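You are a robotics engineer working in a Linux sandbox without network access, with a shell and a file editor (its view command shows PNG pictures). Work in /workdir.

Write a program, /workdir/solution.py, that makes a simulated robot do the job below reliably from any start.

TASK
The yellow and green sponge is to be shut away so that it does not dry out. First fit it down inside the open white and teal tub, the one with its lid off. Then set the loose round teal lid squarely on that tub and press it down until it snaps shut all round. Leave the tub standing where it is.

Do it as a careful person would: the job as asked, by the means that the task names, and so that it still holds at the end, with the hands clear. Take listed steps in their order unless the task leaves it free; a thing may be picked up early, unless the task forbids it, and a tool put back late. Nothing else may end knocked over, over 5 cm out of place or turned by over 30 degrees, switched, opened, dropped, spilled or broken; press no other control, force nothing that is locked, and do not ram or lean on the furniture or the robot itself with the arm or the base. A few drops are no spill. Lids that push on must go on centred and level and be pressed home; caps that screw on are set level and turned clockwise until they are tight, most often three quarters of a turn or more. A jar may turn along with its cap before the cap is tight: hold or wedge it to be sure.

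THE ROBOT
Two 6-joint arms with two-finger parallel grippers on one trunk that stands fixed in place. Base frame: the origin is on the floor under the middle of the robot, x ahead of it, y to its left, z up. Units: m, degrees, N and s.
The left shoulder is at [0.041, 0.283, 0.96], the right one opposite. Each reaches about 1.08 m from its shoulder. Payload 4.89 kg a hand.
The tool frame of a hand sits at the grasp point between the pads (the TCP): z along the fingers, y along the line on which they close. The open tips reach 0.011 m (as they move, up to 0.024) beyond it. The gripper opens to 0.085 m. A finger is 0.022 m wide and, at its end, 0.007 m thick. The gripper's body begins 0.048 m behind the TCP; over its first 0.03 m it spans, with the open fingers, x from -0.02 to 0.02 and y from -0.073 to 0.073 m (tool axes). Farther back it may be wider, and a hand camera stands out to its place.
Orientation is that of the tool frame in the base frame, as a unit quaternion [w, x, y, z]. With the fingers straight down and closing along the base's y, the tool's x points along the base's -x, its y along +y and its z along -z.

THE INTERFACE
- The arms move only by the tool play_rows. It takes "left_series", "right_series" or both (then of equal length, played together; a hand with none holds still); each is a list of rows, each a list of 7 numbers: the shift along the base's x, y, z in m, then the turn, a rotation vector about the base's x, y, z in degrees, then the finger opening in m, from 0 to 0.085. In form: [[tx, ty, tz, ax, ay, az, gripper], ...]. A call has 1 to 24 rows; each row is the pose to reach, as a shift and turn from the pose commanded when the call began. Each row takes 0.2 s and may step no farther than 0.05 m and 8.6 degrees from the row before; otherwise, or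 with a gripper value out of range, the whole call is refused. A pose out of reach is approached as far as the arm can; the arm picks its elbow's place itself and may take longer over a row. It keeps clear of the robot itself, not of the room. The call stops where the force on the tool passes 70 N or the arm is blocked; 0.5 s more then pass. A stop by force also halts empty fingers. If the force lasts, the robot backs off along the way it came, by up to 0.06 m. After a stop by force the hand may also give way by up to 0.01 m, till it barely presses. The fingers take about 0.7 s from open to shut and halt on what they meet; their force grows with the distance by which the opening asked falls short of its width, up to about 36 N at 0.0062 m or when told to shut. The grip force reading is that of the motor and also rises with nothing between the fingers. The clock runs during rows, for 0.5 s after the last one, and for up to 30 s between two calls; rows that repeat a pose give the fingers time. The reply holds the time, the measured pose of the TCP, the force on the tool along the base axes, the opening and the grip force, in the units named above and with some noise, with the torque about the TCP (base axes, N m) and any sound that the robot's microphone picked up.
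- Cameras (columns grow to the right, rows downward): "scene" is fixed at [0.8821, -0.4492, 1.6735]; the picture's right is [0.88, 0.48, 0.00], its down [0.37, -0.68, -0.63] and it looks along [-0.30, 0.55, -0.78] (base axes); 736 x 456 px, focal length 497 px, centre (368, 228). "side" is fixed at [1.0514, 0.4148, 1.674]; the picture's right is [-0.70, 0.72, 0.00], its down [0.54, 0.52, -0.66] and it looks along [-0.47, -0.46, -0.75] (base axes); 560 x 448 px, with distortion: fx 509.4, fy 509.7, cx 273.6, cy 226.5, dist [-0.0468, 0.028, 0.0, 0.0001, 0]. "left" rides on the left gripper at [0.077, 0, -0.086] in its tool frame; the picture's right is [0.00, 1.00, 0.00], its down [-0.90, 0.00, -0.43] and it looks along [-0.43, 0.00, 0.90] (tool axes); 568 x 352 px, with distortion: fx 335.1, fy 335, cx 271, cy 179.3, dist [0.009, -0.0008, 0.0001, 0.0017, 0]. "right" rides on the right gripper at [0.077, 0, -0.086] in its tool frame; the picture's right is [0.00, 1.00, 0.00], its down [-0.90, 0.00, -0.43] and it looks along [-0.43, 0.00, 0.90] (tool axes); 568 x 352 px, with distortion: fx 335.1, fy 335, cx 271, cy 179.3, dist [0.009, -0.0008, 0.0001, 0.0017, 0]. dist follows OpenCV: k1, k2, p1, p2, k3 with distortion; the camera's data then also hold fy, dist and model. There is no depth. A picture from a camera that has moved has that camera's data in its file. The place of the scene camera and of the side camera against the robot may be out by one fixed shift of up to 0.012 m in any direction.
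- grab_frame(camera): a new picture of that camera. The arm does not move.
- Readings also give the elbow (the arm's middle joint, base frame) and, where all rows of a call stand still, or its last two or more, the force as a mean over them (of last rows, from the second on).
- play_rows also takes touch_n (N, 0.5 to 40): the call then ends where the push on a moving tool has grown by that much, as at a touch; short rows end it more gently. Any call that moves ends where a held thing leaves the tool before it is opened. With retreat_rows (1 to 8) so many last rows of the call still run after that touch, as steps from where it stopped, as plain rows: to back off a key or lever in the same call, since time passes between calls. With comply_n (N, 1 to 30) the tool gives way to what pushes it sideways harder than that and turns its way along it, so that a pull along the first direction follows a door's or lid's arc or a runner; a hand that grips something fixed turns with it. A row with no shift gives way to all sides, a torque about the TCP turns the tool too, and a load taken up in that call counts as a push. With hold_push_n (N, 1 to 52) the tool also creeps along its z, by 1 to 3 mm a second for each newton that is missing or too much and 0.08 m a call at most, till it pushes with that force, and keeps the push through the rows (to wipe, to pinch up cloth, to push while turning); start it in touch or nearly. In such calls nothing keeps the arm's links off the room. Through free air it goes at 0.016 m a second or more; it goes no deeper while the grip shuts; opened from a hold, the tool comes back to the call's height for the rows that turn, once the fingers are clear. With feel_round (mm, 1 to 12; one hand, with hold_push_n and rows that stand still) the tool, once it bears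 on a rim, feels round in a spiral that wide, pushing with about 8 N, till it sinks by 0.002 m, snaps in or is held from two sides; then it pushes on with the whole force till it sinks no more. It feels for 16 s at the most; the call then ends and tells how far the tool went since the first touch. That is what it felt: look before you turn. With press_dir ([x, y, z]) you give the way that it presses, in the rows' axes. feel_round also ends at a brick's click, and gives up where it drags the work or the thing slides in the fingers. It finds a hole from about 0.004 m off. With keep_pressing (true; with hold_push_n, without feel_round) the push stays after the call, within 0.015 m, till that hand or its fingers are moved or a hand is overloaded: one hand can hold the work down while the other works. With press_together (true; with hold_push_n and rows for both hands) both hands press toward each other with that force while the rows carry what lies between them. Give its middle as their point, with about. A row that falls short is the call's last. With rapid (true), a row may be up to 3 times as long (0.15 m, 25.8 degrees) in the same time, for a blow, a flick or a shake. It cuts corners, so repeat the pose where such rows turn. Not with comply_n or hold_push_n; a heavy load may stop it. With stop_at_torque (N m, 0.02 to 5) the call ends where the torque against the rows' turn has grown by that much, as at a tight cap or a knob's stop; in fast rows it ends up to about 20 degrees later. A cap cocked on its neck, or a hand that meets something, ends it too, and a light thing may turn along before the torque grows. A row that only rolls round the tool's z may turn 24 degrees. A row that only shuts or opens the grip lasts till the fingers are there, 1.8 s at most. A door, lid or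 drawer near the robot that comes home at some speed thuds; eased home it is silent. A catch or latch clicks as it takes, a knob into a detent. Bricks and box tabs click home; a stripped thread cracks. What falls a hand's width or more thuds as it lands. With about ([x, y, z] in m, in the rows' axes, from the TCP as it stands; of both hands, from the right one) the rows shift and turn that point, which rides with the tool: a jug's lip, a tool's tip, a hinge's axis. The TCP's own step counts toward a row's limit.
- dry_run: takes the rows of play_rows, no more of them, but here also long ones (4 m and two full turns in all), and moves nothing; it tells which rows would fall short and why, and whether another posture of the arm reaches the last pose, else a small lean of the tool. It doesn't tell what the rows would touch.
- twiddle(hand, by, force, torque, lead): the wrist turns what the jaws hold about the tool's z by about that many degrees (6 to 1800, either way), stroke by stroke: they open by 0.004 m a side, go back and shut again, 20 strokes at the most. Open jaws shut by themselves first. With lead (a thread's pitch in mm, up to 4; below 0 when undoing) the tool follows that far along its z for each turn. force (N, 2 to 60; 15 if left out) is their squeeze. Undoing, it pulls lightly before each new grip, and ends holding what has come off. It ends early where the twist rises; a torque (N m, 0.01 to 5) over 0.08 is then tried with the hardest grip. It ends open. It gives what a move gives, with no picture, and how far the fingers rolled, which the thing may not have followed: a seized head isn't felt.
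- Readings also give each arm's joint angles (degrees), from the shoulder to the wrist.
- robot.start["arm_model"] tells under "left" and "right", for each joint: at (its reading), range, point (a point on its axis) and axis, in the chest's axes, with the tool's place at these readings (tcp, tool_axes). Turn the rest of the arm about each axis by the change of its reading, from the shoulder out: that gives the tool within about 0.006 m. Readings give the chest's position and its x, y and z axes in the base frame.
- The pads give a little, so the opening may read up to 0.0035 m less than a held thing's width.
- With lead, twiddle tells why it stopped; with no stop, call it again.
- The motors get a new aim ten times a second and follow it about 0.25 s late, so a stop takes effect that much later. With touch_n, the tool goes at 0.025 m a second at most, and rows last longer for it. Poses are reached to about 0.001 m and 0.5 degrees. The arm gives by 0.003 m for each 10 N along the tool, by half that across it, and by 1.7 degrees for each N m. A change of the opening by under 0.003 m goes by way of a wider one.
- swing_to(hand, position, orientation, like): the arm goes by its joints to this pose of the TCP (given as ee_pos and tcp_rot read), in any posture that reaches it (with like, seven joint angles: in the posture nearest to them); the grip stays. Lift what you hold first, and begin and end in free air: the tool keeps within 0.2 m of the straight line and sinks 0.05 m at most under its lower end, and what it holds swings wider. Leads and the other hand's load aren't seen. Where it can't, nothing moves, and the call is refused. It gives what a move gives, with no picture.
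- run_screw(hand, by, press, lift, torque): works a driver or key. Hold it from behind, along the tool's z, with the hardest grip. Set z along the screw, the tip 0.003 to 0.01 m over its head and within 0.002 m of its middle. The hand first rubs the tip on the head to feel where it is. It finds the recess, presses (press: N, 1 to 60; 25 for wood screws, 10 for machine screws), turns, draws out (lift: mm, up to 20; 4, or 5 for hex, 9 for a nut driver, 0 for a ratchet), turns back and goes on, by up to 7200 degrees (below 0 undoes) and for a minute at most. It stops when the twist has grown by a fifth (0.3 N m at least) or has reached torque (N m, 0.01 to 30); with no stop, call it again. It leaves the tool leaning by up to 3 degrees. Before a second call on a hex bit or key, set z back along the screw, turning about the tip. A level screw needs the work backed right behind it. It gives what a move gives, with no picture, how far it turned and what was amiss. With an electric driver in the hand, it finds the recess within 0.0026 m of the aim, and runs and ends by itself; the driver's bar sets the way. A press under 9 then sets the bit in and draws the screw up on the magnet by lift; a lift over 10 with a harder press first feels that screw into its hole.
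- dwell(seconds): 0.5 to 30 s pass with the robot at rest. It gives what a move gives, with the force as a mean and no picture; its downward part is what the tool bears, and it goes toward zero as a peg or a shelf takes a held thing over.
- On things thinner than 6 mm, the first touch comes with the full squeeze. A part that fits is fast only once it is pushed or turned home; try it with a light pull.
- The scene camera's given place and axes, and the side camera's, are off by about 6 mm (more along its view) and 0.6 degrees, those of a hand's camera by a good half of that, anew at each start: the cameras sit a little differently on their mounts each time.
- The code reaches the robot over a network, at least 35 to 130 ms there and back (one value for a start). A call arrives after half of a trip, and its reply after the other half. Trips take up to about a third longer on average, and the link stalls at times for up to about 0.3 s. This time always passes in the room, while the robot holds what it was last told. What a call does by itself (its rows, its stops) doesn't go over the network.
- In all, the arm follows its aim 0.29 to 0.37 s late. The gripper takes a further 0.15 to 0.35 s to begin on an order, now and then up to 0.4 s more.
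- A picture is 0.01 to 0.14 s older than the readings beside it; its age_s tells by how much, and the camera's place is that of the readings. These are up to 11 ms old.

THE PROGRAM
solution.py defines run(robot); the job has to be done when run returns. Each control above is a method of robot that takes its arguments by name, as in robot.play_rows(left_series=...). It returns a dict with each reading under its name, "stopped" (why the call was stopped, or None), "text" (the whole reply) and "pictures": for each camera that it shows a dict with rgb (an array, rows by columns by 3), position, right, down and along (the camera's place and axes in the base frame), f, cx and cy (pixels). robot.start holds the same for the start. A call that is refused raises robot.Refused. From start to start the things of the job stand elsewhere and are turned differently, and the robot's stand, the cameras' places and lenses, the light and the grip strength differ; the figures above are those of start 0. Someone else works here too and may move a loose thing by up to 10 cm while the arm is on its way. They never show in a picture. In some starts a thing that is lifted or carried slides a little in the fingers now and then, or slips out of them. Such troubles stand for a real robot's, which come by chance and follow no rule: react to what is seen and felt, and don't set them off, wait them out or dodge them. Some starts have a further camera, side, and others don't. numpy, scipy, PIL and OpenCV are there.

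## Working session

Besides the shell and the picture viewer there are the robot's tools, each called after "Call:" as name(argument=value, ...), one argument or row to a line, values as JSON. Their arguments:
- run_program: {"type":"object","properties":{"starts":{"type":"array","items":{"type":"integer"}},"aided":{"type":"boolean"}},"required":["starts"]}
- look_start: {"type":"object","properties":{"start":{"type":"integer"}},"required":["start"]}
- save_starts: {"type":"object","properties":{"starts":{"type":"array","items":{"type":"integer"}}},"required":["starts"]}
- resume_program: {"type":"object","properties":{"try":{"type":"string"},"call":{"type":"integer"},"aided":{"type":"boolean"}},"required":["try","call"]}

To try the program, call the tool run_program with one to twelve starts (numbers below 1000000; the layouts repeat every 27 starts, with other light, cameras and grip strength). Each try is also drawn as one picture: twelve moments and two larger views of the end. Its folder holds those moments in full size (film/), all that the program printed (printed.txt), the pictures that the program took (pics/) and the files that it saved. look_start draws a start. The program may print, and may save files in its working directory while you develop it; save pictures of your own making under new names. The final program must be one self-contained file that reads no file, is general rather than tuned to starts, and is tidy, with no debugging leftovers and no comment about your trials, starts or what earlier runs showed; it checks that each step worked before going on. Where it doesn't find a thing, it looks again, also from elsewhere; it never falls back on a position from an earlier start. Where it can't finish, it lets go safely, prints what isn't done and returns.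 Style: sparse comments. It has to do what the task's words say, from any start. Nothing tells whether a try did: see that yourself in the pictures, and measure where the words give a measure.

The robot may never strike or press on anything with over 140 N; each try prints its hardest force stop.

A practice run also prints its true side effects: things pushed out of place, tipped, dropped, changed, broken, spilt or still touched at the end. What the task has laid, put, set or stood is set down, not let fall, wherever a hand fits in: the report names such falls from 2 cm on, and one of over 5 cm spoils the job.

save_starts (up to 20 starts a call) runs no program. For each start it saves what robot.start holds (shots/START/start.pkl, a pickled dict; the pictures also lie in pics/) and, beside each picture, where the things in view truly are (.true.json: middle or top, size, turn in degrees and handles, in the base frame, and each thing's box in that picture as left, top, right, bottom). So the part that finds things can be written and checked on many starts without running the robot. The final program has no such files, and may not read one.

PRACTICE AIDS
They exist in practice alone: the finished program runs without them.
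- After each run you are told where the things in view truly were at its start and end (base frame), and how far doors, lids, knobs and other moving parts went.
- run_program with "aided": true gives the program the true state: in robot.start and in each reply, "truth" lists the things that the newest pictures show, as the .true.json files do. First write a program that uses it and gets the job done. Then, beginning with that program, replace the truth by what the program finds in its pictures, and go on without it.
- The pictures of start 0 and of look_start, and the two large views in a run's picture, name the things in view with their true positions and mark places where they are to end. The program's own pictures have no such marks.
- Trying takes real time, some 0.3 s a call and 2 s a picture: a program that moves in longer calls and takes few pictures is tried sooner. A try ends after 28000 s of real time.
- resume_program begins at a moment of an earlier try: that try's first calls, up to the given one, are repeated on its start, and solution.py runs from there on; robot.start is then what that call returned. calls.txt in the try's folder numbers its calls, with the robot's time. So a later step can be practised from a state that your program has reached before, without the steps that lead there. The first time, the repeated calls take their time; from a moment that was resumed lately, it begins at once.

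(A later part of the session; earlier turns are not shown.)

View /workdir/runs/042_start885103/film.png

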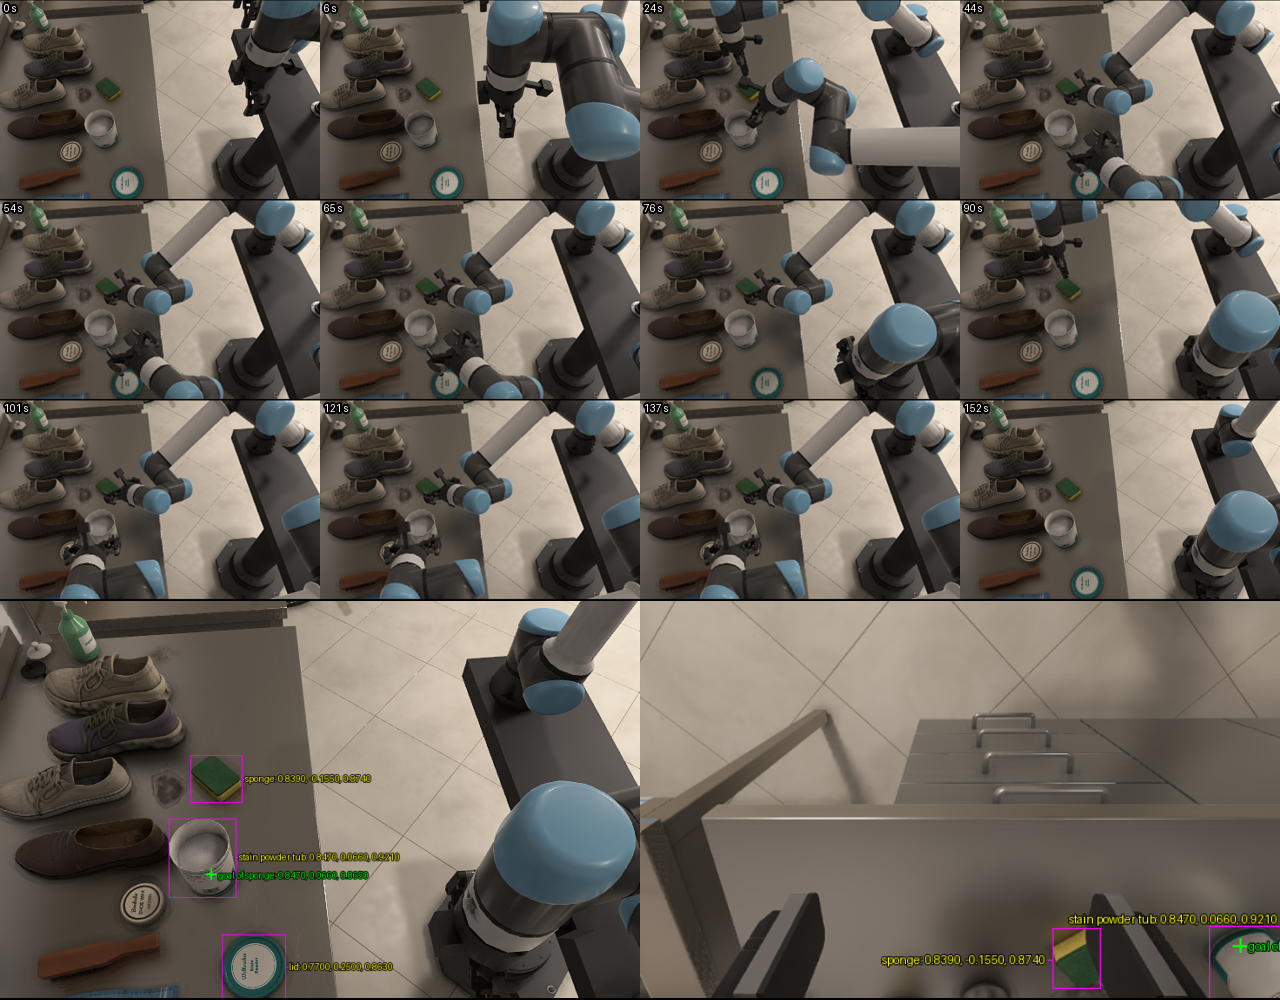

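View /tmp/042_start885103.png

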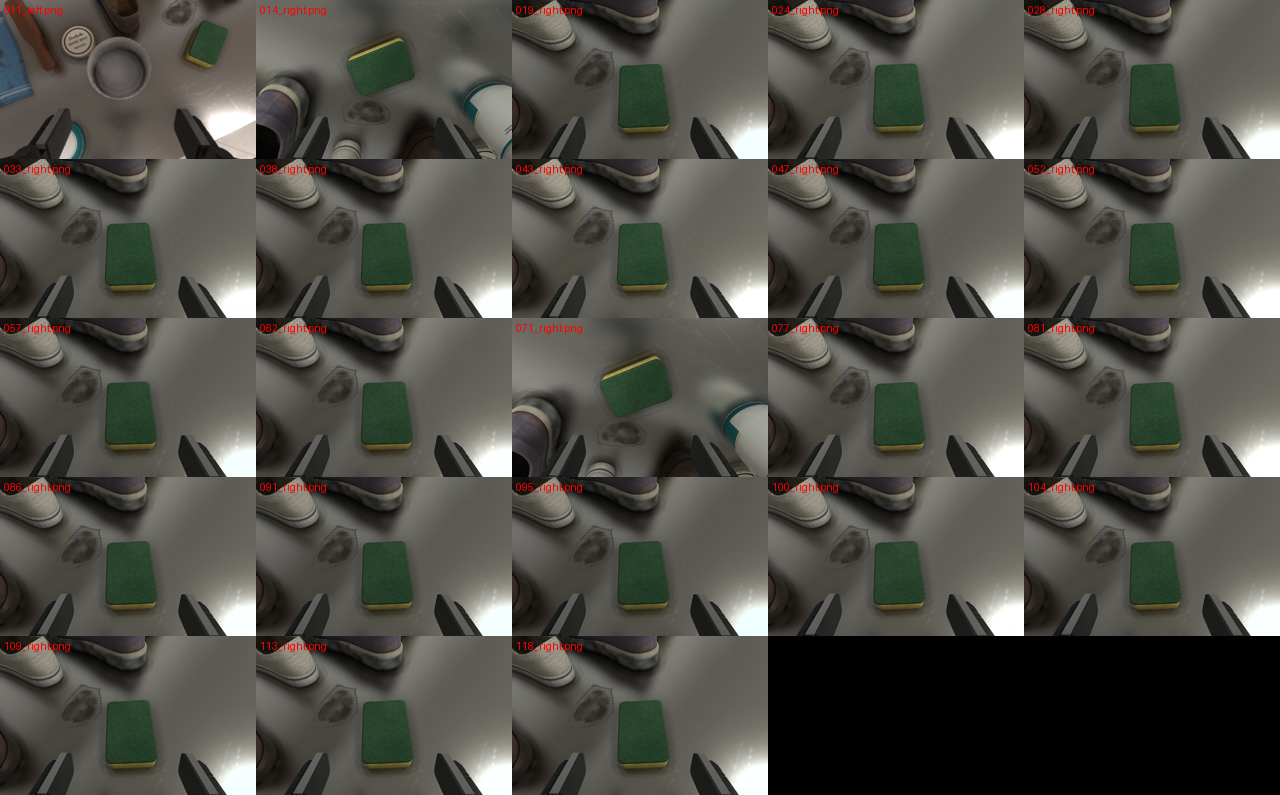

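```bash
cd /workdir && cat src/0_head.py src/1_see.py
```

```text
"""Stand the sponge on end in the tub, then lay the lid on the tub and snap it shut.

The lid is wider than the gripper, so it is slid over the worktop's edge and pinched there.
"""
import itertools

import cv2
import numpy as np
from scipy.ndimage import map_coordinates
from scipy.optimize import least_squares, minimize
from scipy.spatial.transform import Rotation

# Sizes of the things and of the gripper, in metres.
TUB_R, TUB_H = 0.052, 0.125
LID_R, LID_H = 0.0543, 0.0096
LABEL_R, LABEL_Z = 0.039, 0.0038
SPONGE = np.array([0.094, 0.064, 0.031])
RIM_INNER, RIM_OUTER = 0.0505, 0.052
OPEN, PAD_HALF = 0.085, 0.011

# The lid is drawn till its middle is LID_INSIDE behind the edge, pinched PINCH deep and carried CARRY above the rim.
LID_INSIDE, PINCH, CARRY = 0.019, 0.019, 0.05
PULL_OPENING, NUDGE_OPENING, PINCH_OPENING = 0.05, 0.06, 0.035
MOST_DROOP = 25

HANDS = ('left', 'right')
OTHER = {'left': 'right', 'right': 'left'}
UP = np.array([0.0, 0.0, 1.0])
DOWN = np.diag([-1.0, 1.0, -1.0])


class Trouble(Exception):
    """A step did not work out."""


# ---------------------------------------------------------------- geometry

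def turn(axis, deg):
    return cv2.Rodrigues(np.asarray(axis, float) * np.radians(deg))[0]


def heading(deg):
    return np.array([np.cos(np.radians(deg)), np.sin(np.radians(deg)), 0.0])


def bearing(v):
    return float(np.degrees(np.arctan2(v[1], v[0])))


def wrap(deg):
    return (deg + 180.0) % 360.0 - 180.0


def flat(v):
    return np.array([v[0], v[1], 0.0])


def norm(v):
    return float(np.linalg.norm(v))


def unit(v):
    return v / max(norm(v), 1e-9)


def slant(v):
    """The angle between a direction and the vertical."""
    return float(np.degrees(np.arccos(np.clip(unit(v)[2], -1, 1))))


def rotvec(R):
    return Rotation.from_matrix(R).as_rotvec(degrees=True)


def leaning(toward, tilt, roll=0.0):
    """Fingers down, tipped toward a bearing; with no roll the camera is on the lower side."""
    return turn(UP, toward) @ turn([0, 1, 0], -tilt) @ turn(UP, roll) @ DOWN


def level(toward, side=1):
    """Fingers level and closing vertically; the camera is on the left for side 1."""
    z, x = heading(toward), side * heading(toward + 90)
    return np.c_[x, np.cross(z, x), z]


def tip_reach(opening):
    """How far the fingertips stand out beyond the TCP."""
    return float(np.interp(opening, [0, 0.02, 0.04, 0.055, 0.07, OPEN],
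                           [0.0238, 0.0235, 0.0221, 0.0199, 0.0163, 0.011]))


def drooped(p, R, droop):
    """The middle and the axes of a lid that hangs down by an angle from level fingers."""
    tilt = turn(np.cross(UP, R[:, 2]), droop)
    return p + R[:, 2] * 0.015 + tilt @ R[:, 2] * 0.046, tilt


def tcp_for_tips(point, R, opening):
    """The TCP that puts the lowest edge of the fingertips at a point."""
    low = -np.sign(R[2, 0]) * PAD_HALF if abs(R[2, 0]) > 0.02 else 0.0
    return point - R @ [low, 0, tip_reach(opening)]


# ---------------------------------------------------------------- seeing

CAMERA_AT = np.array([0.077, 0.0, -0.086])
CAMERA_ALONG = np.array([-0.43, 0.0, 0.903])
CELL = 0.003
GRID_X, GRID_Y = np.meshgrid(np.arange(0.45, 1.25, CELL), np.arange(-0.75, 0.7, CELL), indexing='ij')


class View:
    """One picture with its camera and colour maps."""

    def __init__(self, picture):
        self.position = np.array(picture['position'], float)
        self.axes = np.array([picture[k] for k in ('right', 'down', 'along')], float)
        self.focal = np.array([picture['f'], picture.get('fy', picture['f'])])
        self.centre = np.array([picture['cx'], picture['cy']])
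        self.dist = np.array(picture.get('dist', np.zeros(5)), float)
        rgb = np.asarray(picture['rgb'], np.float32)
        usable = (rgb.max(2) < 245) & (rgb.min(2) > 35) & (rgb.min(2) > 0.6 * rgb.max(2))
        if usable.any():
            rgb = rgb / np.median(rgb[usable] / rgb[usable][:, 1:2], axis=0)
        r, g, b = cv2.GaussianBlur(rgb, (0, 0), 0.7).transpose(2, 0, 1)
        self.grey = np.log(rgb.mean(2) + 10)
        self.red = np.log(rgb[..., 0] + 20)
        self.teal = np.clip((np.minimum(g, b) - r - 1.2 * np.abs(g - b)) / (g + 12), 0, 1)
        self.green = (g - np.maximum(r, b)) / (g + 12)
        self.yellow = (np.minimum(r, g) - b - np.abs(r - g)) / (g + 12)
        self.clear = np.ones(g.shape, np.float32)

    def project(self, points):
        q = (np.asarray(points) - self.position) @ self.axes.T
        depth = np.maximum(q[..., 2], 1e-3)
        x, y = np.clip(q[..., 0] / depth, -2, 2), np.clip(q[..., 1] / depth, -2, 2)
        k1, k2, p1, p2, k3 = self.dist
        r2 = x * x + y * y
        k = 1 + r2 * (k1 + r2 * (k2 + r2 * k3))
        xy = np.stack([x * k + 2 * p1 * x * y + p2 * (r2 + 2 * x * x),
                       y * k + 2 * p2 * x * y + p1 * (r2 + 2 * y * y)], -1)
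        return np.where(q[..., 2:] > 1e-3, xy * self.focal + self.centre, -1e4)

    def sample(self, image, uv):
        return map_coordinates(image, np.moveaxis(uv, -1, 0)[::-1], order=1)

    def from_above(self, images, z):
        """The images and the valid area, laid onto the level z of the worktop grid."""
        uv = self.project(np.stack([GRID_X, GRID_Y, np.full_like(GRID_X, z)], -1)).astype(np.float32)
        laid = [cv2.remap(im, uv, None, cv2.INTER_LINEAR) for im in [*images, self.clear]]
        valid = cv2.erode((laid[-1] > 0.99).astype(np.float32), np.ones((5, 5)))
        return [im * valid for im in laid[:-1]] + [valid]

    def hide_fingers(self, p, R, opening):
        h, tip = opening / 2, tip_reach(opening) + 0.001
        for s in (1, -1):
            corners = [(x, s * y, z) for x in (-0.013, 0.014) for y, z in
                       ((h - 0.001, tip), (h + 0.012, tip), (h - 0.001, -0.05), (h + 0.018, -0.02), (h + 0.06, -0.05))]
            self.hide(p + np.array(corners) @ R.T)

    def hide(self, points):
        cv2.fillConvexPoly(self.clear, cv2.convexHull(self.project(points).astype(np.int32)), 0)


def camera_offset(view, p, R):
    """The hand camera's true place less its given one (tool axes), from the edges of the open fingers."""
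    h, tip, root = OPEN / 2, tip_reach(OPEN), -0.0265
    edges = []
    for s in (1, -1):
        # Each edge: its two ends, and the side on which the picture is brighter.
        edges += [((0.011, s * (h + 0.0013), tip - 0.004), (0.011, s * (h + 0.0013), root + 0.003), (0, s, 0)),
                  ((0.011, s * (h + 0.0065), tip - 0.012), (0.011, s * (h + 0.0065), root + 0.003), (0, -s, 0)),
                  ((0.008, s * h, tip), (-0.008, s * h, tip), (0, 0, 1)),
                  ((-0.011, s * h, tip - 0.004), (-0.011, s * h, tip - 0.022), (0, -s, 0)),
                  ((0.011, s * (h + 0.0023), root), (0.011, s * (h + 0.0055), root), (0, 0, 1))]
    a, b, bright = np.repeat(np.array(edges), 10, axis=0).transpose(1, 0, 2) @ R.T
    points = p + a + (b - a) * np.tile(np.linspace(0, 1, 10), len(edges))[:, None]
    uv = view.project(points)
    normal = (view.project(points + 0.01 * (b - a)) - uv)[:, ::-1] * [1, -1]
    normal *= np.sign(((view.project(points + 0.001 * bright) - uv) * normal).sum(1))[:, None]
    normal /= np.linalg.norm(normal, axis=1)[:, None]
    best = np.zeros(3)
    for count, step, blur in ((9, 0.0015, 2.0), (3, 0.0006, 2.0), (3, 0.0003, 0.8), (3, 0.0001, 0.8)):
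        smooth = cv2.GaussianBlur(view.grey, (0, 0), blur)
        tries = best + step * np.array(list(itertools.product(range(-count, count + 1), repeat=3)))
        uv = view.project(points - (tries @ R.T)[:, None])
        slope = (view.sample(smooth, uv + 0.5 * normal) - view.sample(smooth, uv - 0.5 * normal)) * blur
        score = np.tanh(slope / 0.2).mean(1)
        best = tries[score.argmax()]
    return best, float(score.max())


def ring(inner, outer):
    n = int(outer / CELL) + 1
    x, y = np.mgrid[-n:n + 1, -n:n + 1] * CELL
    r = np.hypot(x, y)
    weight = np.clip(np.minimum(r - inner, outer - r) / CELL + 0.5, 0, 1)
    return (weight / weight.sum()).astype(np.float32), np.arctan2(y, x).astype(np.float32)


def agree(scores):
    """The sum of the views' score maps, allowing for their cameras being a little off."""
    return sum(cv2.GaussianBlur(cv2.dilate(s, np.ones((5, 5))), (0, 0), 1.5) + 0.2 * s for s in scores)


def peaks(score, z, count=3):
    score, found = score.copy(), []
    for _ in range(count):
        i = np.unravel_index(score.argmax(), score.shape)
        found.append((float(score[i]), np.array([GRID_X[i], GRID_Y[i], z])))
        score[np.hypot(GRID_X - GRID_X[i], GRID_Y - GRID_Y[i]) < 0.05] = -np.inf
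    return found


def spot_lid(views, z):
    """Likely places, with scores, of a teal ring of the lid's size at the level z."""
    scores = []
    for view in views:
        teal = view.from_above([np.minimum(view.teal / 0.25, 1)], z)[0]
        scores.append(cv2.filter2D(teal, -1, ring(0.04, 0.055)[0]) - cv2.filter2D(teal, -1, ring(0.063, 0.075)[0]))
    return peaks(agree(scores), z)


def spot_tub(views, z):
    """Likely places, with scores, of a colourless round rim of the tub's size at the level z."""
    weight, angle = ring(TUB_R - 0.0035, TUB_R + 0.0015)
    scores = []
    for view in views:
        grey, teal, valid = view.from_above([view.grey, np.minimum(view.teal / 0.25, 1)], z)
        inner = cv2.erode(valid, np.ones((3, 3)))
        gx, gy = cv2.Sobel(grey, -1, 0, 1) / 8 * inner, cv2.Sobel(grey, -1, 1, 0) / 8 * inner
        power = gx * gx + gy * gy + 0.03 ** 2
        scores.append(cv2.filter2D((gx * gx - gy * gy) / power, -1, weight * np.cos(2 * angle))
                      + cv2.filter2D(2 * gx * gy / power, -1, weight * np.sin(2 * angle))
                      - cv2.filter2D(teal, -1, ring(0, TUB_R)[0]))
    return peaks(agree(scores), z)


def spot_sponge(views, z):
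    """Likely places, with scores, of a green and yellow patch of the sponge's size."""
    scores = []
    for view in views:
        mask = view.from_above([sponge_colours(view).max(0)], z)[0]
        scores.append(cv2.filter2D(mask, -1, ring(0, 0.035)[0]) - cv2.filter2D(mask, -1, ring(0.08, 0.1)[0]))
    return peaks(agree(scores), z)


def spot_edge(views, z, behind):
    """The worktop's front edge, as a point and the direction into the worktop: the first long line before a thing."""
    back, aside = np.meshgrid(np.arange(0.0, 0.4, 0.002), np.arange(-0.5, 0.3, 0.01), indexing='ij')

    def lines(angle):
        points = np.r_[behind[:2], z] - back[..., None] * heading(angle) + aside[..., None] * heading(angle + 90)
        total = 0
        for view in views:
            uv = view.project(points)
            grey, valid = view.sample(view.grey, uv), view.sample(view.clear, uv) > 0.99
            step = np.tanh((grey[2:] - grey[:-2]) / 0.12) * (valid[2:] & valid[:-2])
            line = np.abs(step.mean(1)).astype(np.float32)[:, None] ** 2
            total = total + cv2.dilate(line, np.ones((7, 1))) + 0.5 * line
        return total.ravel()

    angle = max(np.arange(-20, 20.1, 0.5), key=lambda a: lines(a).mean())
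    strength = lines(angle)
    first = np.argmax(strength > 0.25 * strength.max())
    at = first + strength[first:first + 8].argmax()
    return np.r_[behind[:2], z] - back[at + 1, 0] * heading(angle), heading(angle)


def circle(centre, radius, R=np.eye(3), count=72):
    a = np.linspace(0, 2 * np.pi, count, endpoint=False)
    return centre + (np.c_[np.cos(a), np.sin(a), 0 * a] * np.reshape(radius, (-1, 1))) @ R.T


def hidden_share(eye, points, balls):
    """The share of the points that the balls hide from an eye."""
    rays, centres = (points - eye)[:, None], balls[:, :3] - eye
    t = np.clip((rays * centres).sum(2) / (rays * rays).sum(2), 0, 1)
    return float((np.linalg.norm(rays * t[..., None] - centres, axis=2) < balls[:, 3]).any(1).mean())


def fit_outlines(view, outlines, x0, spread, searches):
    """Fit closed outlines to picture edges. outlines(x) lists (points, image, sign of the outward step, least step).

    Returns the parameters and, for each outline, the share of it that lies on an edge.
    """
    x = np.array(x0, float)
    for search in searches:
        offsets = np.arange(-search - 1, search + 1.01, 0.5)
        marks, normals, strong = [], [], []
        for points, image, sign, least in outlines(x):
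            uv = view.project(points)
            normal = (np.roll(uv, -1, 0) - np.roll(uv, 1, 0))[:, ::-1] * [1, -1]
            normal *= np.sign(((uv - uv.mean(0)) * normal).sum()) / (np.linalg.norm(normal, axis=1)[:, None] + 1e-9)
            across = uv[:, None] + offsets[:, None] * normal[:, None]
            along = normal[:, None, ::-1] * [1, -1]
            profile = sum(view.sample(image, across + k * along) for k in (-1.2, 0, 1.2)) / 3
            seen = view.sample(view.clear, across) > 0.99
            step = (profile[:, 4:] - profile[:, :-4]) * (seen[:, 4:] & seen[:, :-4])
            step = np.maximum(step * sign, 0) if sign else np.abs(step)
            at = offsets[2:-2]
            top = (step * (1 - 0.5 * (at / search) ** 2)).argmax(1)
            near = step ** 2 * (np.abs(at - at[top][:, None]) <= 1.01) + 1e-12
            marks.append(uv + normal * ((near * at).sum(1) / near.sum(1))[:, None])
            normals.append(normal)
            strong.append(step[np.arange(len(top)), top] > least)
        marks, normals, strong = np.vstack(marks), np.vstack(normals), np.concatenate(strong)

        def misses(x):
            miss = ((view.project(np.vstack([o[0] for o in outlines(x)])) - marks) * normals).sum(1) * strong
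            soft = max(search / 6, 0.5)
            return np.r_[np.sign(miss) * soft * np.sqrt(np.log1p((miss / soft) ** 2)), 4 * (x - x0) / spread]

        x = least_squares(misses, x, x_scale=spread, max_nfev=20).x
    hits = strong & (np.abs(misses(x)[:len(strong)]) < 0.7)
    return x, hits.reshape(len(outlines(x)), -1).mean(1)


def fit_rim(view, guess, z_spread=0.004):
    """The middle of the tub's rim, and the share of the rim that was seen."""
    toward = circle(0, 1.0) @ flat(view.position - guess)
    radius = np.where(toward > TUB_R, RIM_INNER, RIM_OUTER)
    fits = [fit_outlines(view, lambda x: [(circle(x, radius), view.grey, 0, 0.04)], guess + [dx, dy, 0],
                         np.array([0.05, 0.05, z_spread]), (10, 5, 2.5, 2.5))
            for dx, dy in ((0, 0), (0.007, 0), (-0.007, 0), (0, 0.007), (0, -0.007))]
    x, share = max(fits, key=lambda f: f[1][0])
    return x, float(share[0])


def fit_lid(view, guess, z_spread, tilt_spread, lean=(0, 0)):
    """The lid's middle and its normal, and the shares of its outline and of its label's that were seen."""
    near = (circle(0, 1.0) @ flat(view.position - guess) > LID_R)[:, None]
    size = int(0.0025 * view.focal[0] / norm(guess - view.position)) // 2 * 2 + 3
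    label = cv2.morphologyEx(view.red, cv2.MORPH_CLOSE, cv2.getStructuringElement(cv2.MORPH_ELLIPSE, (size, size)))

    def outlines(x):
        R = turn([x[3], x[4], 0], 1)
        outer = circle(x[:3], LID_R, R) + R[:, 2] * np.where(near, -1, 1) * (LID_H / 2 - 0.0005)
        return [(outer, view.teal, -1, 0.04), (circle(x[:3] + R[:, 2] * LABEL_Z, LABEL_R, R), label, -1, 0.12)]

    x, shares = fit_outlines(view, outlines, np.r_[guess, lean],
                             np.array([0.05, 0.05, z_spread, tilt_spread, tilt_spread]), (18, 12, 6, 3, 2.5))
    return x[:3], turn([x[3], x[4], 0], 1)[:, 2], shares


def fit_droop(view, p, R):
    """The angle by which the lid hangs down from the level fingers, seen from the side by that hand's camera."""
    teal = np.minimum(view.teal / 0.2, 1)

    def match(droop):
        centre, tilt = drooped(p, R, droop)
        uv = view.project(np.vstack([circle(centre + tilt[:, 2] * h, LID_R, tilt) for h in (-LID_H / 2, LID_H / 2)]))
        inside = cv2.fillConvexPoly(np.zeros_like(teal), cv2.convexHull(uv.astype(np.int32)), 1)
        around = cv2.dilate(inside, np.ones((21, 21))) - inside
        within, without = (np.average(teal, weights=part * view.clear + 1e-9) for part in (inside, around))
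        return within - without

    return max(range(0, 91, 3), key=match)


def sponge_colours(view):
    green = np.clip((view.green - 0.1) / 0.08, 0, 1)
    return np.array([green, np.clip((view.yellow - 0.24) / 0.08, 0, 1) * (1 - green)])


def sponge_at_mouth(view, rim):
    """The areas of sponge seen within the tub's mouth and round about it, in square metres."""
    x, y = np.mgrid[-0.09:0.09:0.001, -0.09:0.09:0.001]
    uv = view.project(rim + np.stack([x, y, 0 * x], -1))
    seen = view.sample(sponge_colours(view).max(0) * view.clear, uv) > 0.5
    beyond = np.hypot(x, y) - TUB_R
    return [float((seen & part).sum() * 1e-6) for part in (beyond < -0.004, beyond > 0.004)]


def sponge_layers():
    """Corner points of the green and of the yellow layer."""
    x, y, z = SPONGE / 2
    outline = [(sx * (x - a), sy * (y - b)) for sx in (1, -1) for sy in (1, -1) for a, b in ((0, 0.006), (0.006, 0))]
    return [np.array([(*o, h) for o in outline for h in heights]) for heights in ((z - 0.007, z), (-z, z - 0.007))]


def fit_sponge(view, guess, table):
    """The resting sponge's middle and axes, and how well its shape explains the colours."""
    corner = view.project(guess)
    half = int(0.1 * view.focal[0] / norm(guess - view.position))
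    scale = min(1.0, 70 / half)
    crop = np.array([[scale, 0, scale * (half - corner[0])], [0, scale, scale * (half - corner[1])]])
    size = (int(2 * half * scale),) * 2
    green, yellow, clear = [cv2.warpAffine(im, crop, size) for im in (*sponge_colours(view), view.clear)]
    green, yellow, layers = green * clear, yellow * clear, sponge_layers()

    def placed(x, rest):
        frame = turn(UP, 1000 * x[2]) @ rest
        return np.array([x[0], x[1], table + np.abs(frame[2]) @ SPONGE / 2]), frame

    def mismatch(x, rest):
        centre, frame = placed(x, rest)
        drawn = np.zeros((2, *size), np.uint8)
        front = int((view.position - centre) @ frame[:, 2] < layers[0][0, 2])
        for i in (0, 1):
            uv = view.project(centre + layers[i] @ frame.T) * scale + crop[:, 2]
            cv2.fillConvexPoly(drawn[i], cv2.convexHull((uv * 16).astype(np.int32)), 255, cv2.LINE_AA, 4)
        drawn = drawn.astype(np.float32) / 255 * clear
        drawn[1 - front] *= 1 - drawn[front]
        common = (drawn[0] * green + drawn[1] * yellow).sum()
        return 1 - common / (drawn.sum() + green.sum() + yellow.sum() - common + 1e-6)

    fits = []
    for tipped, span in (([0, 0, 0], 180), ([180, 0, 0], 180), ([90, 0, 0], 360), ([0, 90, 0], 360)):
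        rest = turn(tipped, 1)
        x = min((np.r_[guess[:2], yaw / 1000] for yaw in range(0, span, 15)), key=lambda x: mismatch(x, rest))
        for step in (0.012, 0.004):
            fit = minimize(mismatch, x, args=(rest,), method='Nelder-Mead', options=dict(
                initial_simplex=x + step * np.r_[np.zeros((1, 3)), np.eye(3)], xatol=2e-4, fatol=1e-3))
            x = fit.x
        fits.append((1 - fit.fun, *placed(x, rest)))
        if fits[-1][0] > 0.85:
            break
    match, centre, frame = max(fits, key=lambda f: f[0])
    return centre, frame, float(match)
```

```bash
cd /workdir && cat src/4_job.py | head -420
```

```text
# ---------------------------------------------------------------- finding things

class Finder:
    """Keeps the places of the sponge, the lid and the tub up to date."""

    def __init__(self, body, plan):
        self.body, self.plan = body, plan
        self.sponge, self.sponge_frame = None, None
        self.lid, self.lid_normal, self.face_up = None, UP, True

    def free_hands(self):
        return [h for h in HANDS if not self.body.load[h]]

    def survey(self, attempt):
        for hand in self.free_hands():
            self.plan.travel(hand, self.plan.lookout(hand, attempt))
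        return [self.body.look(camera) for camera in self.body.fixed_cameras + self.free_hands()]

    def map_worktop(self):
        """First places of everything; the level at which the pictures agree on the lid is the worktop's."""
        plan = self.plan
        for attempt in range(3):
            views = self.survey(attempt)
            score, self.lid = max((spot_lid(views, z)[0] for z in np.arange(0.6, 1.08, 0.012)), key=lambda f: f[0])
            if score > 1.0:
                break
        else:
            raise Trouble('the lid was not found')
        plan.table = self.lid[2] - LID_H / 2
        plan.edge_point, plan.inward = spot_edge(views, plan.table, self.lid)
        plan.tub = self.spot('tub', views)[0]
        self.find('tub', z_spread=0.05)
        plan.table = plan.tub[2] - TUB_H
        plan.edge_point, plan.inward = spot_edge(views, plan.table, self.lid)
        self.sponge, self.lid = self.spot('sponge', views)[0], self.spot('lid', views)[0]
        NOTE('map', score, plan.table, plan.edge_point, plan.inward, plan.tub, self.sponge, self.lid, self.body.mount)  # DEV

    def spot(self, thing, views):
        """Likely places of a thing, the best first."""
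        table = self.plan.table
        if thing == 'tub':
            found = spot_tub(views, table + TUB_H)
        elif thing == 'sponge':
            found = spot_sponge(views, table + SPONGE[2])
        else:
            found = spot_lid(views, table + LID_H / 2) + spot_lid(views, table + TUB_H)[:1]
        found.sort(key=lambda f: -f[0])
        return [p for score, p in found if score > 0.6 * found[0][0]] or [found[0][1]]

    def hide_tub(self, view):
        view.hide(np.vstack([circle(self.plan.tub - UP * h, TUB_R + 0.002) for h in (0, TUB_H)]))

    def measure_tub(self, view, guess, z_spread=0.001):
        rim, share = fit_rim(view, guess, z_spread)
        NOTE('  rim', rim, share)  # DEV
        needed = 0.45 if norm(rim - self.plan.tub) < 0.003 else 0.65
        if share < needed or abs(rim[2] - guess[2]) > 0.003 + z_spread:
            return False
        self.plan.tub = rim if z_spread > 0.01 else np.r_[rim[:2], self.plan.table + TUB_H]
        return True

    def measure_sponge(self, view, guess):
        self.hide_tub(view)
        centre, frame, match = fit_sponge(view, guess, self.plan.table)
        NOTE('  sponge', centre, bearing(frame[:, 0]), frame[2], match)  # DEV
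        if match < 0.7:
            return False
        self.sponge, self.sponge_frame = centre, frame
        return True

    def measure_lid(self, view, guess):
        on_table = guess[2] < self.plan.table + TUB_H / 2
        centre, normal, (outline, label) = fit_lid(view, guess, *((0.001, 2) if on_table else (0.003, 8)))
        NOTE('  lid', centre, np.degrees(normal[:2]), outline, label)  # DEV
        if (outline < 0.65 and outline + label < 0.95) or abs(centre[2] - guess[2]) > 0.015:
            return False
        middle, brim = (np.median(view.sample(view.teal, view.project(circle(centre, r)))) for r in (0.028, 0.046))
        self.lid, self.lid_normal, self.face_up = centre, normal, label > 0.3 or middle < 0.5 * brim
        return True

    def droop(self, hand):
        """How far the pinched lid hangs down."""
        droop = fit_droop(self.body.look(hand), *self.body.pose(hand))
        self.body.take_lid(hand, droop)
        NOTE('  droop', droop)  # DEV
        return droop

    def held_lid(self, hand, camera, droop):
        """The middle of the lid in the fingers, or None."""
        view, (p, R) = self.body.look(camera), self.body.pose(hand)
        guess, across = drooped(p, R, droop)[0], np.cross(UP, R[:, 2])[:2]
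        fits = [fit_lid(view, k, 0.005, 8, across * droop) for k in (guess, spot_lid([view], guess[2])[0][1])]
        centre, _, shares = max(fits, key=lambda f: f[2].sum())
        NOTE('  held lid', R.T @ (centre - p), shares)  # DEV
        return centre if shares.sum() > 0.9 and norm(centre - guess) < 0.03 else None

    def tub_unmoved(self, view):
        rim, share = fit_rim(view, self.plan.tub, 0.01)
        NOTE('  unmoved', rim - self.plan.tub, share)  # DEV
        return share > 0.55 and norm(flat(rim - self.plan.tub)) < 0.005

    def measure(self, thing, hand, guess, **options):
        """Look with one hand from where it is."""
        view = self.body.look(hand)
        fit = {'tub': self.measure_tub, 'sponge': self.measure_sponge, 'lid': self.measure_lid}[thing]
        return fit(view, guess, **options) or any(fit(view, k, **options) for k in self.spot(thing, [view]))

    def find(self, thing, seen_by=None, **options):
        """Measure a thing from close by, and search the worktop if it is not at its last place."""
        guesses = [{'tub': self.plan.tub, 'sponge': self.sponge, 'lid': self.lid}[thing]]
        near = seen_by and norm(self.body.pose(seen_by)[0] - guesses[0]) < 0.3
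        if near and self.measure(thing, seen_by, guesses[0], **options):
            return
        for attempt in range(4):
            if attempt:
                guesses = self.spot(thing, self.survey(attempt - 1))
            for guess in guesses:
                hand = self.go_and_see(guess, attempt)
                if hand and self.measure(thing, hand, guess, **options):
                    return
        raise Trouble(f'the {thing} was not found')

    def go_and_see(self, target, attempt):
        """Bring a free hand's camera close to the target, from another side at each attempt. Returns that hand."""
        body, plan = self.body, self.plan
        for hand in sorted(plan.by_distance(target), key=body.flipped):
            busy = [body.joints(OTHER[hand])] if body.load[OTHER[hand]] else []
            views = [] if body.load[hand] else plan.viewpoints(hand, target, 0.24, busy)
            if views:
                body.grip(hand, OPEN)
                plan.travel(hand, views[attempt % len(views)])
                return hand
        return None

    def watch_tub(self, hand, busy):
        """Post an idle hand where it sees the tub while the other arm takes the busy postures."""
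        views = self.plan.viewpoints(hand, self.plan.tub, 0.27, [*busy, self.body.joints(OTHER[hand])])
        if not views:
            self.plan.park(hand, make_room=False)
            return None
        self.body.grip(hand, OPEN)
        self.plan.travel(hand, views[0], make_room=False)
        return hand


# ---------------------------------------------------------------- the job

class Job:
    def __init__(self, robot):
        self.body = Body(robot)
        self.plan = Planner(self.body)
        self.eyes = Finder(self.body, self.plan)
        self.taken_from = None
        self.edge_felt = self.snapped = False

    def lay_down(self, hand, p, R, opening):
        """Set what the hand holds on the worktop and draw back. A drooping lid is levelled about its low edge."""
        body = self.body
        droop = self.eyes.droop(hand) if body.flipped(hand) else 0
        arc = [(p + 0.1 * (R[:, 2] * (1 - np.cos(a)) + UP * np.sin(a)), R) for a in np.radians(range(droop, -1, -3))]
        self.plan.travel(hand, body.arm[hand].solve(arc[0][0] + UP * 0.04, R, body.flipped(hand)))
        if body.holds(hand):
            body.touch(hand, arc[0][0], force=4)
            if droop:
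                body.follow(hand, arc, touch_n=15)
        self.release(hand, opening)
        body.shift(hand, -R[:, 2] * 0.045 + UP * 0.01, step=0.012)

    def release(self, hand, opening):
        self.body.grip(hand, opening, rows=4)
        self.body.load[hand] = ()

    def drag(self, thing):
        """Slide a thing that cannot be gripped where it lies, with shut fingers on its top. Returns its new place."""
        body, plan = self.body, self.plan
        for hand in plan.by_distance(thing):
            drag = plan.drag(hand, thing)
            if drag:
                body.grip(hand, 0)
                plan.travel(hand, drag['q'])
                body.touch(hand, drag['start'] - UP * 0.014, force=3, step=0.003)
                body.shift(hand, drag['by'], step=0.008, hold_push_n=3, press_dir=[0, 0, -1])
                body.shift(hand, UP * 0.05, step=0.01)
                NOTE('drag', drag['by'])  # DEV
                return thing + drag['by']
        raise Trouble('no hand can get at it')

    # The sponge

    def stow_sponge(self):
        body, plan, eyes = self.body, self.plan, self.eyes
        if self.taken_from and self.sponge_is_in(put_there=False):
            return
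        eyes.find('sponge')
        relays = 0
        for _ in range(10):
            centre, frame = eyes.sponge, eyes.sponge_frame
            grasp, insertion, cost = plan.sponge_move(centre, frame)
            place = plan.better_place(grasp, centre, frame, cost) if grasp and cost > 25 and relays < 2 else None
            NOTE('plan', grasp and (grasp['hand'], cost, slant(-grasp['R'][:, 2])), insertion and slant(-insertion['R'][:, 2]), bool(place))  # DEV
            if not insertion and not place:
                eyes.sponge = self.drag(centre)
                eyes.find('sponge')
                continue
            hand, watcher = grasp['hand'], None
            if insertion:
                way = np.linspace(plan.raised(hand, grasp['q'], 0.14), insertion['qs'][0], 6)
                watcher = eyes.watch_tub(OTHER[hand], [*insertion['qs'], grasp['q'], *way])
            body.grip(hand, grasp['opening'])
            plan.travel(hand, grasp['q'])
            eyes.find('sponge', seen_by=hand)
            turned = np.abs(frame.T @ eyes.sponge_frame).diagonal().min() < np.cos(np.radians(8))
            if norm(eyes.sponge - centre) > 0.006 or turned or norm(body.pose(hand)[0] - grasp['before']) > 0.01:
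                continue
            if self.pick_sponge(grasp):
                if place:
                    relays += 1
                    self.lay_down(hand, *place, grasp['opening'])
                    eyes.sponge = place[0] + place[1] @ grasp['centre']
                elif self.sponge_is_in(self.insert_sponge(grasp, watcher)):
                    return
            eyes.find('sponge')
        raise Trouble('the sponge would not go into the tub')

    def pick_sponge(self, grasp):
        body, hand, R = self.body, grasp['hand'], grasp['R']
        body.line(hand, grasp['p'] - R[:, 2] * 0.035 + UP * 0.003, R, step=0.012)
        if body.touch(hand, grasp['p'], force=5, step=0.005):
            self.plan.blocked.append((grasp['p'], R[:, 2]))
        else:
            body.grip(hand, grasp['held'], rows=2, settle=3)
            body.load[hand] = [(*(grasp['centre'] + grasp['axis'] * d), 0.036) for d in (-0.02, 0.022)]
            self.taken_from = (grasp['p'], R, grasp['opening'])
            if body.holds(hand):
                body.shift(hand, UP * 0.04, step=0.012)
            if body.holds(hand):
                return True
        body.grip(hand, grasp['opening'])
        body.line(hand, grasp['before'], step=0.012)
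        return False

    def insert_sponge(self, grasp, watcher):
        """Lower the sponge into the tub and let go. False if it was lost or put back on the way."""
        body, plan, hand = self.body, self.plan, grasp['hand']
        for _ in range(5):
            insertion, tub = plan.insertion(grasp), plan.tub
            if insertion is None:
                break
            if not watcher or plan.apart(hand, insertion['qs'][1]) < 0.03:
                watcher = self.eyes.watch_tub(OTHER[hand], insertion['qs'])
            plan.travel(hand, insertion['qs'][0])
            if not body.holds(hand):
                return False
            if watcher:
                self.eyes.find('tub', seen_by=watcher)
            if norm(plan.tub - tub) > 0.004:
                continue
            goal = insertion['p'] + plan.tub - tub
            body.touch(hand, goal, force=4, step=0.005)
            deep = body.holds(hand) and body.pose(hand)[0][2] < goal[2] + 0.012
            if deep:
                self.let_go_in_tub(hand, grasp['free'])
            rise = np.clip(insertion['above'][2] - body.pose(hand)[0][2], 0, 0.03)
            body.shift(hand, UP * rise, step=0.006, settle=0)
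            body.line(hand, insertion['above'], step=0.015)
            if not body.holds(hand):
                return deep
        self.lay_down(hand, *self.taken_from)
        return False

    def let_go_in_tub(self, hand, free):
        """Open in two stages while backing out; if the tub's wall stops the fingers, ease off and open higher up."""
        body = self.body
        out = -body.pose(hand)[1][:, 2]
        for opening in (free, free + 0.009):
            for _ in range(3):
                self.release(hand, opening)
                if body.width(hand) > opening - 0.0015:
                    break
                NOTE('jam', opening, body.width(hand))  # DEV
                body.grip(hand, body.width(hand) - 0.006)
                body.shift(hand, out * 0.006, step=0.003)
            body.shift(hand, out * 0.011, step=0.004)

    def sponge_is_in(self, put_there):
        """Look into the tub, and tuck down whatever of the sponge shows in its mouth."""
        body, plan = self.body, self.plan
        for tucks in range(3):
            self.eyes.find('tub')
            inside, outside = sponge_at_mouth(body.last_view, plan.tub)
            NOTE('mouth', inside, outside)  # DEV
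            if inside < 1e-4:
                return (put_there or tucks > 0) and outside < 1e-4
            if outside < 3e-5 and (put_there or tucks):
                return True
            hand, R, q = plan.pressing(0)
            body.grip(hand, 0)
            plan.travel(hand, q)
            body.touch(hand, tcp_for_tips(plan.tub - UP * 0.022, R, 0), force=15, step=0.005)
            body.line(hand, body.arm[hand].forward(q)[0], step=0.012)
        raise Trouble('the sponge sticks out of the tub')

    # The lid

    def shut_tub(self):
        plan, eyes = self.plan, self.eyes
        watcher, nudges = None, 0
        for _ in range(24):
            eyes.find('lid', seen_by=watcher)
            # The pictures give the lid's tilt only roughly, so each nudge earns it more trust.
            tolerance = 2.2 + 0.8 * nudges
            if eyes.lid[2] < plan.table + TUB_H / 2:
                watcher, nudges = self.bring_lid(), 0
            elif not eyes.face_up:
                raise Trouble('the lid lies upside down on the tub')
            elif self.lid_is_square(tolerance) and self.press_lid(tolerance):
                return
            elif nudges < 4:
                watcher = self.nudge_lid(0.004 if nudges else 0.0025)
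                nudges += 1
            else:
                break
        raise Trouble('the lid would not go on')

    def feel_edge(self):
        """Touch the worktop's front edge with the fingertips."""
        body, plan = self.body, self.plan
        hand, R = plan.by_distance(self.eyes.lid)[0], leaning(bearing(plan.inward), 0)
        lid, side = self.eyes.lid, body.arm[hand].side
        spot = plan.beside_tub(lid - plan.inward * plan.depth(lid), side, 0.16)
        if norm(flat(spot - lid)) < LID_R + 0.035:
            spot += np.cross(UP, plan.inward) * side * 0.11
        spot[2] = plan.table - 0.011 + tip_reach(PULL_OPENING)
        body.grip(hand, PULL_OPENING)
        for out in (0.04, 0.09, 0.14):
            start = spot - plan.inward * out
            plan.travel(hand, body.arm[hand].solve(start + UP * 0.04, R))
            if not body.touch(hand, start, force=3, step=0.005):
                self.edge_felt = body.touch(hand, spot + plan.inward * 0.04, force=3, step=0.004)
                if self.edge_felt:
                    plan.edge_point = body.pose(hand)[0] + plan.inward * PAD_HALF
                body.shift(hand, -plan.inward * 0.008)
            body.shift(hand, UP * 0.05)
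            if self.edge_felt:
                NOTE('edge', plan.edge_point)  # DEV
                return
        raise Trouble('the edge of the worktop was not found')

    def bring_lid(self):
        """The next step for a lid on the worktop: pinch it, draw it to the edge, or get it clear of the tub."""
        plan, eyes = self.plan, self.eyes
        if not self.edge_felt:
            self.feel_edge()
            return None
        overhangs = plan.depth(eyes.lid) < LID_INSIDE + 0.008
        for hand in plan.by_distance(eyes.lid):
            poses = plan.pinch(hand, eyes.lid, eyes.face_up) if overhangs else plan.pull(hand, eyes.lid)
            if poses:
                return self.fetch_lid(hand, poses) if overhangs else self.pull_lid(hand, poses)
        eyes.lid = self.drag(eyes.lid)
        return None

    def pull_lid(self, hand, pull):
        body, plan = self.body, self.plan
        body.grip(hand, PULL_OPENING)
        plan.travel(hand, pull['q'])
        touched = (body.touch(hand, pull['start'] + UP * 0.015, force=5, step=0.005)
                   or body.touch(hand, pull['start'] - UP * 0.006, force=3, step=0.002))
        error = body.pose(hand)[0][2] - pull['start'][2]
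        NOTE('table error', error, touched, slant(-pull['R'][:, 2]), bearing(pull['back']))  # DEV
        if error > 0.006:
            plan.blocked.append((pull['start'], pull['R'][:, 2]))
        elif touched:
            lift = UP * (error + 0.003)
            body.line(hand, pull['start'] + lift)
            body.line(hand, pull['end'] + lift, step=0.01)
            body.shift(hand, pull['back'] * 0.005)
            self.eyes.lid = pull['goal']
        body.shift(hand, UP * 0.05)

    def fetch_lid(self, hand, pinch):
        """Pinch the overhanging lid and lay it on the tub. Returns the hand that watches the tub."""
        body, plan, eyes = self.body, self.plan, self.eyes
        lid, face_up = eyes.lid, eyes.face_up
        body.grip(hand, PINCH_OPENING)
        plan.travel(hand, pinch['q'])
        watcher = eyes.watch_tub(OTHER[hand], [plan.laying(hand)[1]])
        eyes.find('lid', seen_by=hand)
        if norm(eyes.lid - lid) > 0.006 or not body.flipped(hand):
            return None
        body.line(hand, pinch['front'], pinch['R'], step=0.02)
        if not body.touch(hand, pinch['p'], force=3, step=0.005):
            body.grip(hand, 0, rows=3, settle=3)
            body.take_lid(hand, 0)
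            self.taken_from = (pinch['p'], pinch['R'], PINCH_OPENING)
        if not body.holds(hand):
            body.grip(hand, PINCH_OPENING)
            body.line(hand, pinch['front'], step=0.012)
            body.shift(hand, UP * 0.09)
            return None
        self.lift_lid(hand, lid, face_up)
        return self.lay_lid(hand, watcher) if body.holds(hand) else None

    def lift_lid(self, hand, lid, face_up):
        """Raise the lid in over the worktop and above the tub's rim, its top side up."""
        body, plan = self.body, self.plan
        p, R = body.pose(hand)
        # Well in from the edge, a lid that slips out stays on the worktop.
        depths = np.arange(0, np.clip(plan.depth(plan.tub) - 0.035, 0.075, 0.115), 0.01)
        inward = max(itertools.takewhile(lambda d: norm(flat(lid + plan.inward * d - plan.tub)) > 0.125, depths),
                     default=0)
        heights = np.r_[0.004, 0.01, np.linspace(0.02, TUB_H + CARRY, 9)]
        way = [(p + UP * h + plan.inward * np.clip(1.2 * (h - 0.012), 0, inward), R) for h in heights]
        if body.follow(hand, way) and not face_up:
            body.sweep(hand, body.joints(hand) * [1, 1, 1, 1, 1, -1])

    def hold_clear(self, hand):
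        """Bring the pinched lid's low edge to the carrying height. Returns how far the lid droops."""
        droop = self.eyes.droop(hand)
```

```bash
cd /workdir && cat src/2_arm.py
```

```text
# ---------------------------------------------------------------- arms

class Arm:
    """Kinematics of one arm and a coarse body of balls."""

    def __init__(self, start, hand):
        model = start['arm_model'][hand]
        origin, axes = np.array(start['chest position']), np.array(start['chest axes'])
        self.used = [i for i, a in enumerate(model['axis']) if norm(a) > 0.5]
        self.at = np.array(model['at'])[self.used]
        self.range = np.array(model['range'])[self.used]
        self.points = np.array(model['point'])[self.used] @ axes + origin
        self.axes = np.array(model['axis'])[self.used] @ axes
        self.axes /= np.linalg.norm(self.axes, axis=1)[:, None]
        self.tcp = np.array(model['tcp']) @ axes + origin
        self.tool = Rotation.from_matrix(axes.T @ np.array(model['tool_axes']).T).as_matrix()
        self.base = self.points[0]
        self.side = np.sign(self.base[1])

    def forward(self, q):
        R, t, points, axes = np.eye(3), np.zeros(3), [], []
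        for axis, point, angle in zip(self.axes, self.points, q - self.at):
            points.append(R @ point + t)
            axes.append(R @ axis)
            S = turn(axis, angle)
            t, R = t + R @ (point - S @ point), R @ S
        return R @ self.tcp + t, R @ self.tool, np.array(points), np.array(axes)

    def solve(self, p, R, flipped=False):
        """Joint angles for a pose, well inside the limits, or None."""
        if norm(p - 0.24 * R[:, 2] - self.base) > 0.93:
            return None
        q = np.array([-self.side * bearing(p - self.base), 30, 80, 110, 90, 0.0])
        if flipped:
            q[3:5] = 30, -90
        R0 = self.forward(q)[1]
        x = R0.T @ R[:, 0]
        q[5] = bearing(x) * np.sign(R0[:, 2] @ self.forward(q)[3][5])
        for _ in range(30):
            p1, R1, points, axes = self.forward(q)
            error = np.r_[p - p1, 0.3 * cv2.Rodrigues(R @ R1.T)[0].ravel()]
            if norm(error) < 2e-4:
                q[5] = wrap(q[5])
                inside = np.all((q > self.range[:, 0] + 4) & (q < self.range[:, 1] - 4))
                bent = q[2] > 14 and 25 < (-q[4] if flipped else q[4]) < 155
                return q if inside and bent else None
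            J = np.r_[np.cross(axes, p1 - points).T, 0.3 * axes.T]
            step = np.degrees(np.linalg.solve(J.T @ J + 1e-4 * np.eye(6), J.T @ error))
            q = q + step * min(1.0, 25 / np.abs(step).max())
            q[2] = max(q[2], 5.0)
        return None

    def balls(self, q, opening, load=()):
        """Rows of x, y, z, radius; the last two are the fingertips. load lists more balls, in tool axes."""
        p, R, points, axes = self.forward(q)
        elbow, wrist1, wrist2 = points[2:5]
        wrist3 = p - 0.242 * R[:, 2]
        links = [(elbow + (wrist1 - elbow) * t, 0.055) for t in np.linspace(0, 1, 7)]
        links += [((wrist1 + wrist2) / 2, 0.05), (wrist2, 0.058), (wrist2 - 0.03 * axes[4], 0.05)]
        y = opening / 2
        hand = [(0, 0, -0.27, 0.045), (0, 0, -0.242, 0.052), (0, 0, -0.19, 0.045), (0, 0, -0.14, 0.042),
                (0, 0, -0.1, 0.04), (0.077, 0, -0.1, 0.027), (0, 0.05, -0.062, 0.023), (0, -0.05, -0.062, 0.023),
                (0, y + 0.017, -0.032, 0.018), (0, -y - 0.017, -0.032, 0.018),
                (0, y + 0.003, tip_reach(opening) - 0.011, 0.011), (0, -y - 0.003, tip_reach(opening) - 0.011, 0.011)]
        links += [((wrist2 + wrist3) / 2, 0.045)] + [(p + R @ b[:3], b[3]) for b in [*load, *hand]]
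        return np.array([[*c, r] for c, r in links])


class Body:
    """The robot's moves and readings."""

    def __init__(self, robot):
        self.robot, self.reply = robot, robot.start
        self.arm = {h: Arm(robot.start, h) for h in HANDS}
        self.opening = {h: OPEN for h in HANDS}
        self.load = {h: () for h in HANDS}
        self.mount = {h: (np.zeros(3), 0.0) for h in HANDS}
        self.fixed_cameras = [c for c in robot.start['pictures'] if c not in HANDS]
        self.last_view = None
        for hand in HANDS:
            self.view(hand, robot.start)

    def view(self, camera, reply):
        view = View(reply['pictures'][camera])
        if camera in HANDS:
            p, R = self.pose(camera)
            if self.mount[camera][1] < 0.55 and self.width(camera) > OPEN - 0.001:
                self.mount[camera] = max(self.mount[camera], camera_offset(view, p, R), key=lambda m: m[1])
            view.position += R @ self.mount[camera][0]
            view.hide_fingers(p, R, self.width(camera))
        return view

    def look(self, camera):
        self.last_view = self.view(camera, self.robot.grab_frame(camera=camera))
        LOG(self, camera, None, {})  # DEV
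        return self.last_view

    def pose(self, hand):
        w, x, y, z = self.reply[hand + '_tcp_rot']
        return np.array(self.reply[hand + '_ee_pos']), Rotation.from_quat([x, y, z, w]).as_matrix()

    def joints(self, hand):
        return np.array(self.reply[hand + '_joint angles'])[self.arm[hand].used]

    def flipped(self, hand):
        return self.joints(hand)[4] < 0

    def width(self, hand):
        return self.reply[hand + '_gripper_width']

    def holds(self, hand):
        """Whether the fingers still squeeze what they took."""
        if self.reply[hand + '_grip_force'] < 2.5 or self.width(hand) < 0.0015:
            self.load[hand] = ()
        return bool(self.load[hand])

    def take_lid(self, hand, droop):
        """Count the pinched lid as part of the hand."""
        p, R = self.pose(hand)
        centre, tilt = drooped(p, R, droop)
        self.load[hand] = [(*(R.T @ (k - p)), 0.022) for k in circle(centre, 0.032, tilt, count=6)]

    def balls(self, hand, q=None, opening=None):
        q = self.joints(hand) if q is None else q
        return self.arm[hand].balls(q, self.opening[hand] if opening is None else opening, self.load[hand])

    def heard(self, sound):
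        return any(line.startswith('heard') and sound in line for line in self.reply['text'].splitlines())

    def play(self, hand, rows, **options):
        rows = [[float(v) for v in row] for row in rows]
        self.reply = self.robot.play_rows(**{hand + '_series': rows}, **options)
        LOG(self, hand, len(rows), options)  # DEV
        return not self.reply['stopped']

    def follow(self, hand, poses, settle=2, **options):
        """Pass through the poses, one a row. False if something stopped the move."""
        p0, R0 = self.pose(hand)
        poses = list(poses) + [poses[-1]] * settle
        for i in range(0, len(poses), 24):
            part = poses[i:i + 24]
            rows = [[*(p - p0), *rotvec(R @ R0.T), self.opening[hand]] for p, R in part]
            if not self.play(hand, rows, **options):
                return False
            p0, R0 = part[-1]
        return True

    def line(self, hand, p, R=None, step=0.025, **options):
        p0, R0 = self.pose(hand)
        spin = np.zeros(3) if R is None else rotvec(R @ R0.T)
        n = int(max(norm(p - p0) / step, norm(spin) / 6)) + 1
        poses = [(p0 + (p - p0) * t, turn(spin, t) @ R0) for t in np.arange(1, n + 1) / n]
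        return self.follow(hand, poses, **options)

    def shift(self, hand, by, **options):
        return self.line(hand, self.pose(hand)[0] + by, **options)

    def touch(self, hand, p, force=2.5, step=0.003):
        """Go toward p; True if something was met on the way."""
        return not self.line(hand, p, step=step, settle=1, touch_n=force)

    def grip(self, hand, opening, rows=1, settle=2):
        if opening == self.opening[hand]:
            return
        steps = np.linspace(self.opening[hand], opening, rows + 1)[1:]
        self.opening[hand] = opening
        self.play(hand, [[0] * 6 + [g] for g in list(steps) + [opening] * settle])

    def path(self, hand, q0, q1):
        """Joint angles row by row from q0 to q1, easing in and out."""
        arm = self.arm[hand]
        poses = [arm.forward(q0 + (q1 - q0) * t)[:2] for t in np.linspace(0, 1, 9)]
        pace = max(max(norm(b[0] - a[0]) / 0.04, norm(rotvec(b[1] @ a[1].T)) / 7.5)
                   for a, b in zip(poses, poses[1:]))
        n = int(pace * 8 * 1.25) + 2
        speed = np.minimum(1.0, (np.minimum(np.arange(n), np.arange(n)[::-1]) + 0.5) / max(0.2 * n, 0.5))
        return [q0 + (q1 - q0) * t for t in np.cumsum(speed) / speed.sum()]

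    def sweep(self, hand, q, **options):
        arm, q0 = self.arm[hand], self.joints(hand)
        return self.follow(hand, [arm.forward(k)[:2] for k in self.path(hand, q0, q)], **options)

    def swing(self, hand, q):
        arm = self.arm[hand]
        p, R = arm.forward(q)[:2]
        x, y, z, w = Rotation.from_matrix(R).as_quat()
        like = np.zeros(7)
        like[arm.used] = q
        self.reply = self.robot.swing_to(hand=hand, position=p.tolist(), like=like.tolist(),
                                         orientation=[float(v) for v in (w, x, y, z)])
        LOG(self, hand, 'swing', {})  # DEV
```

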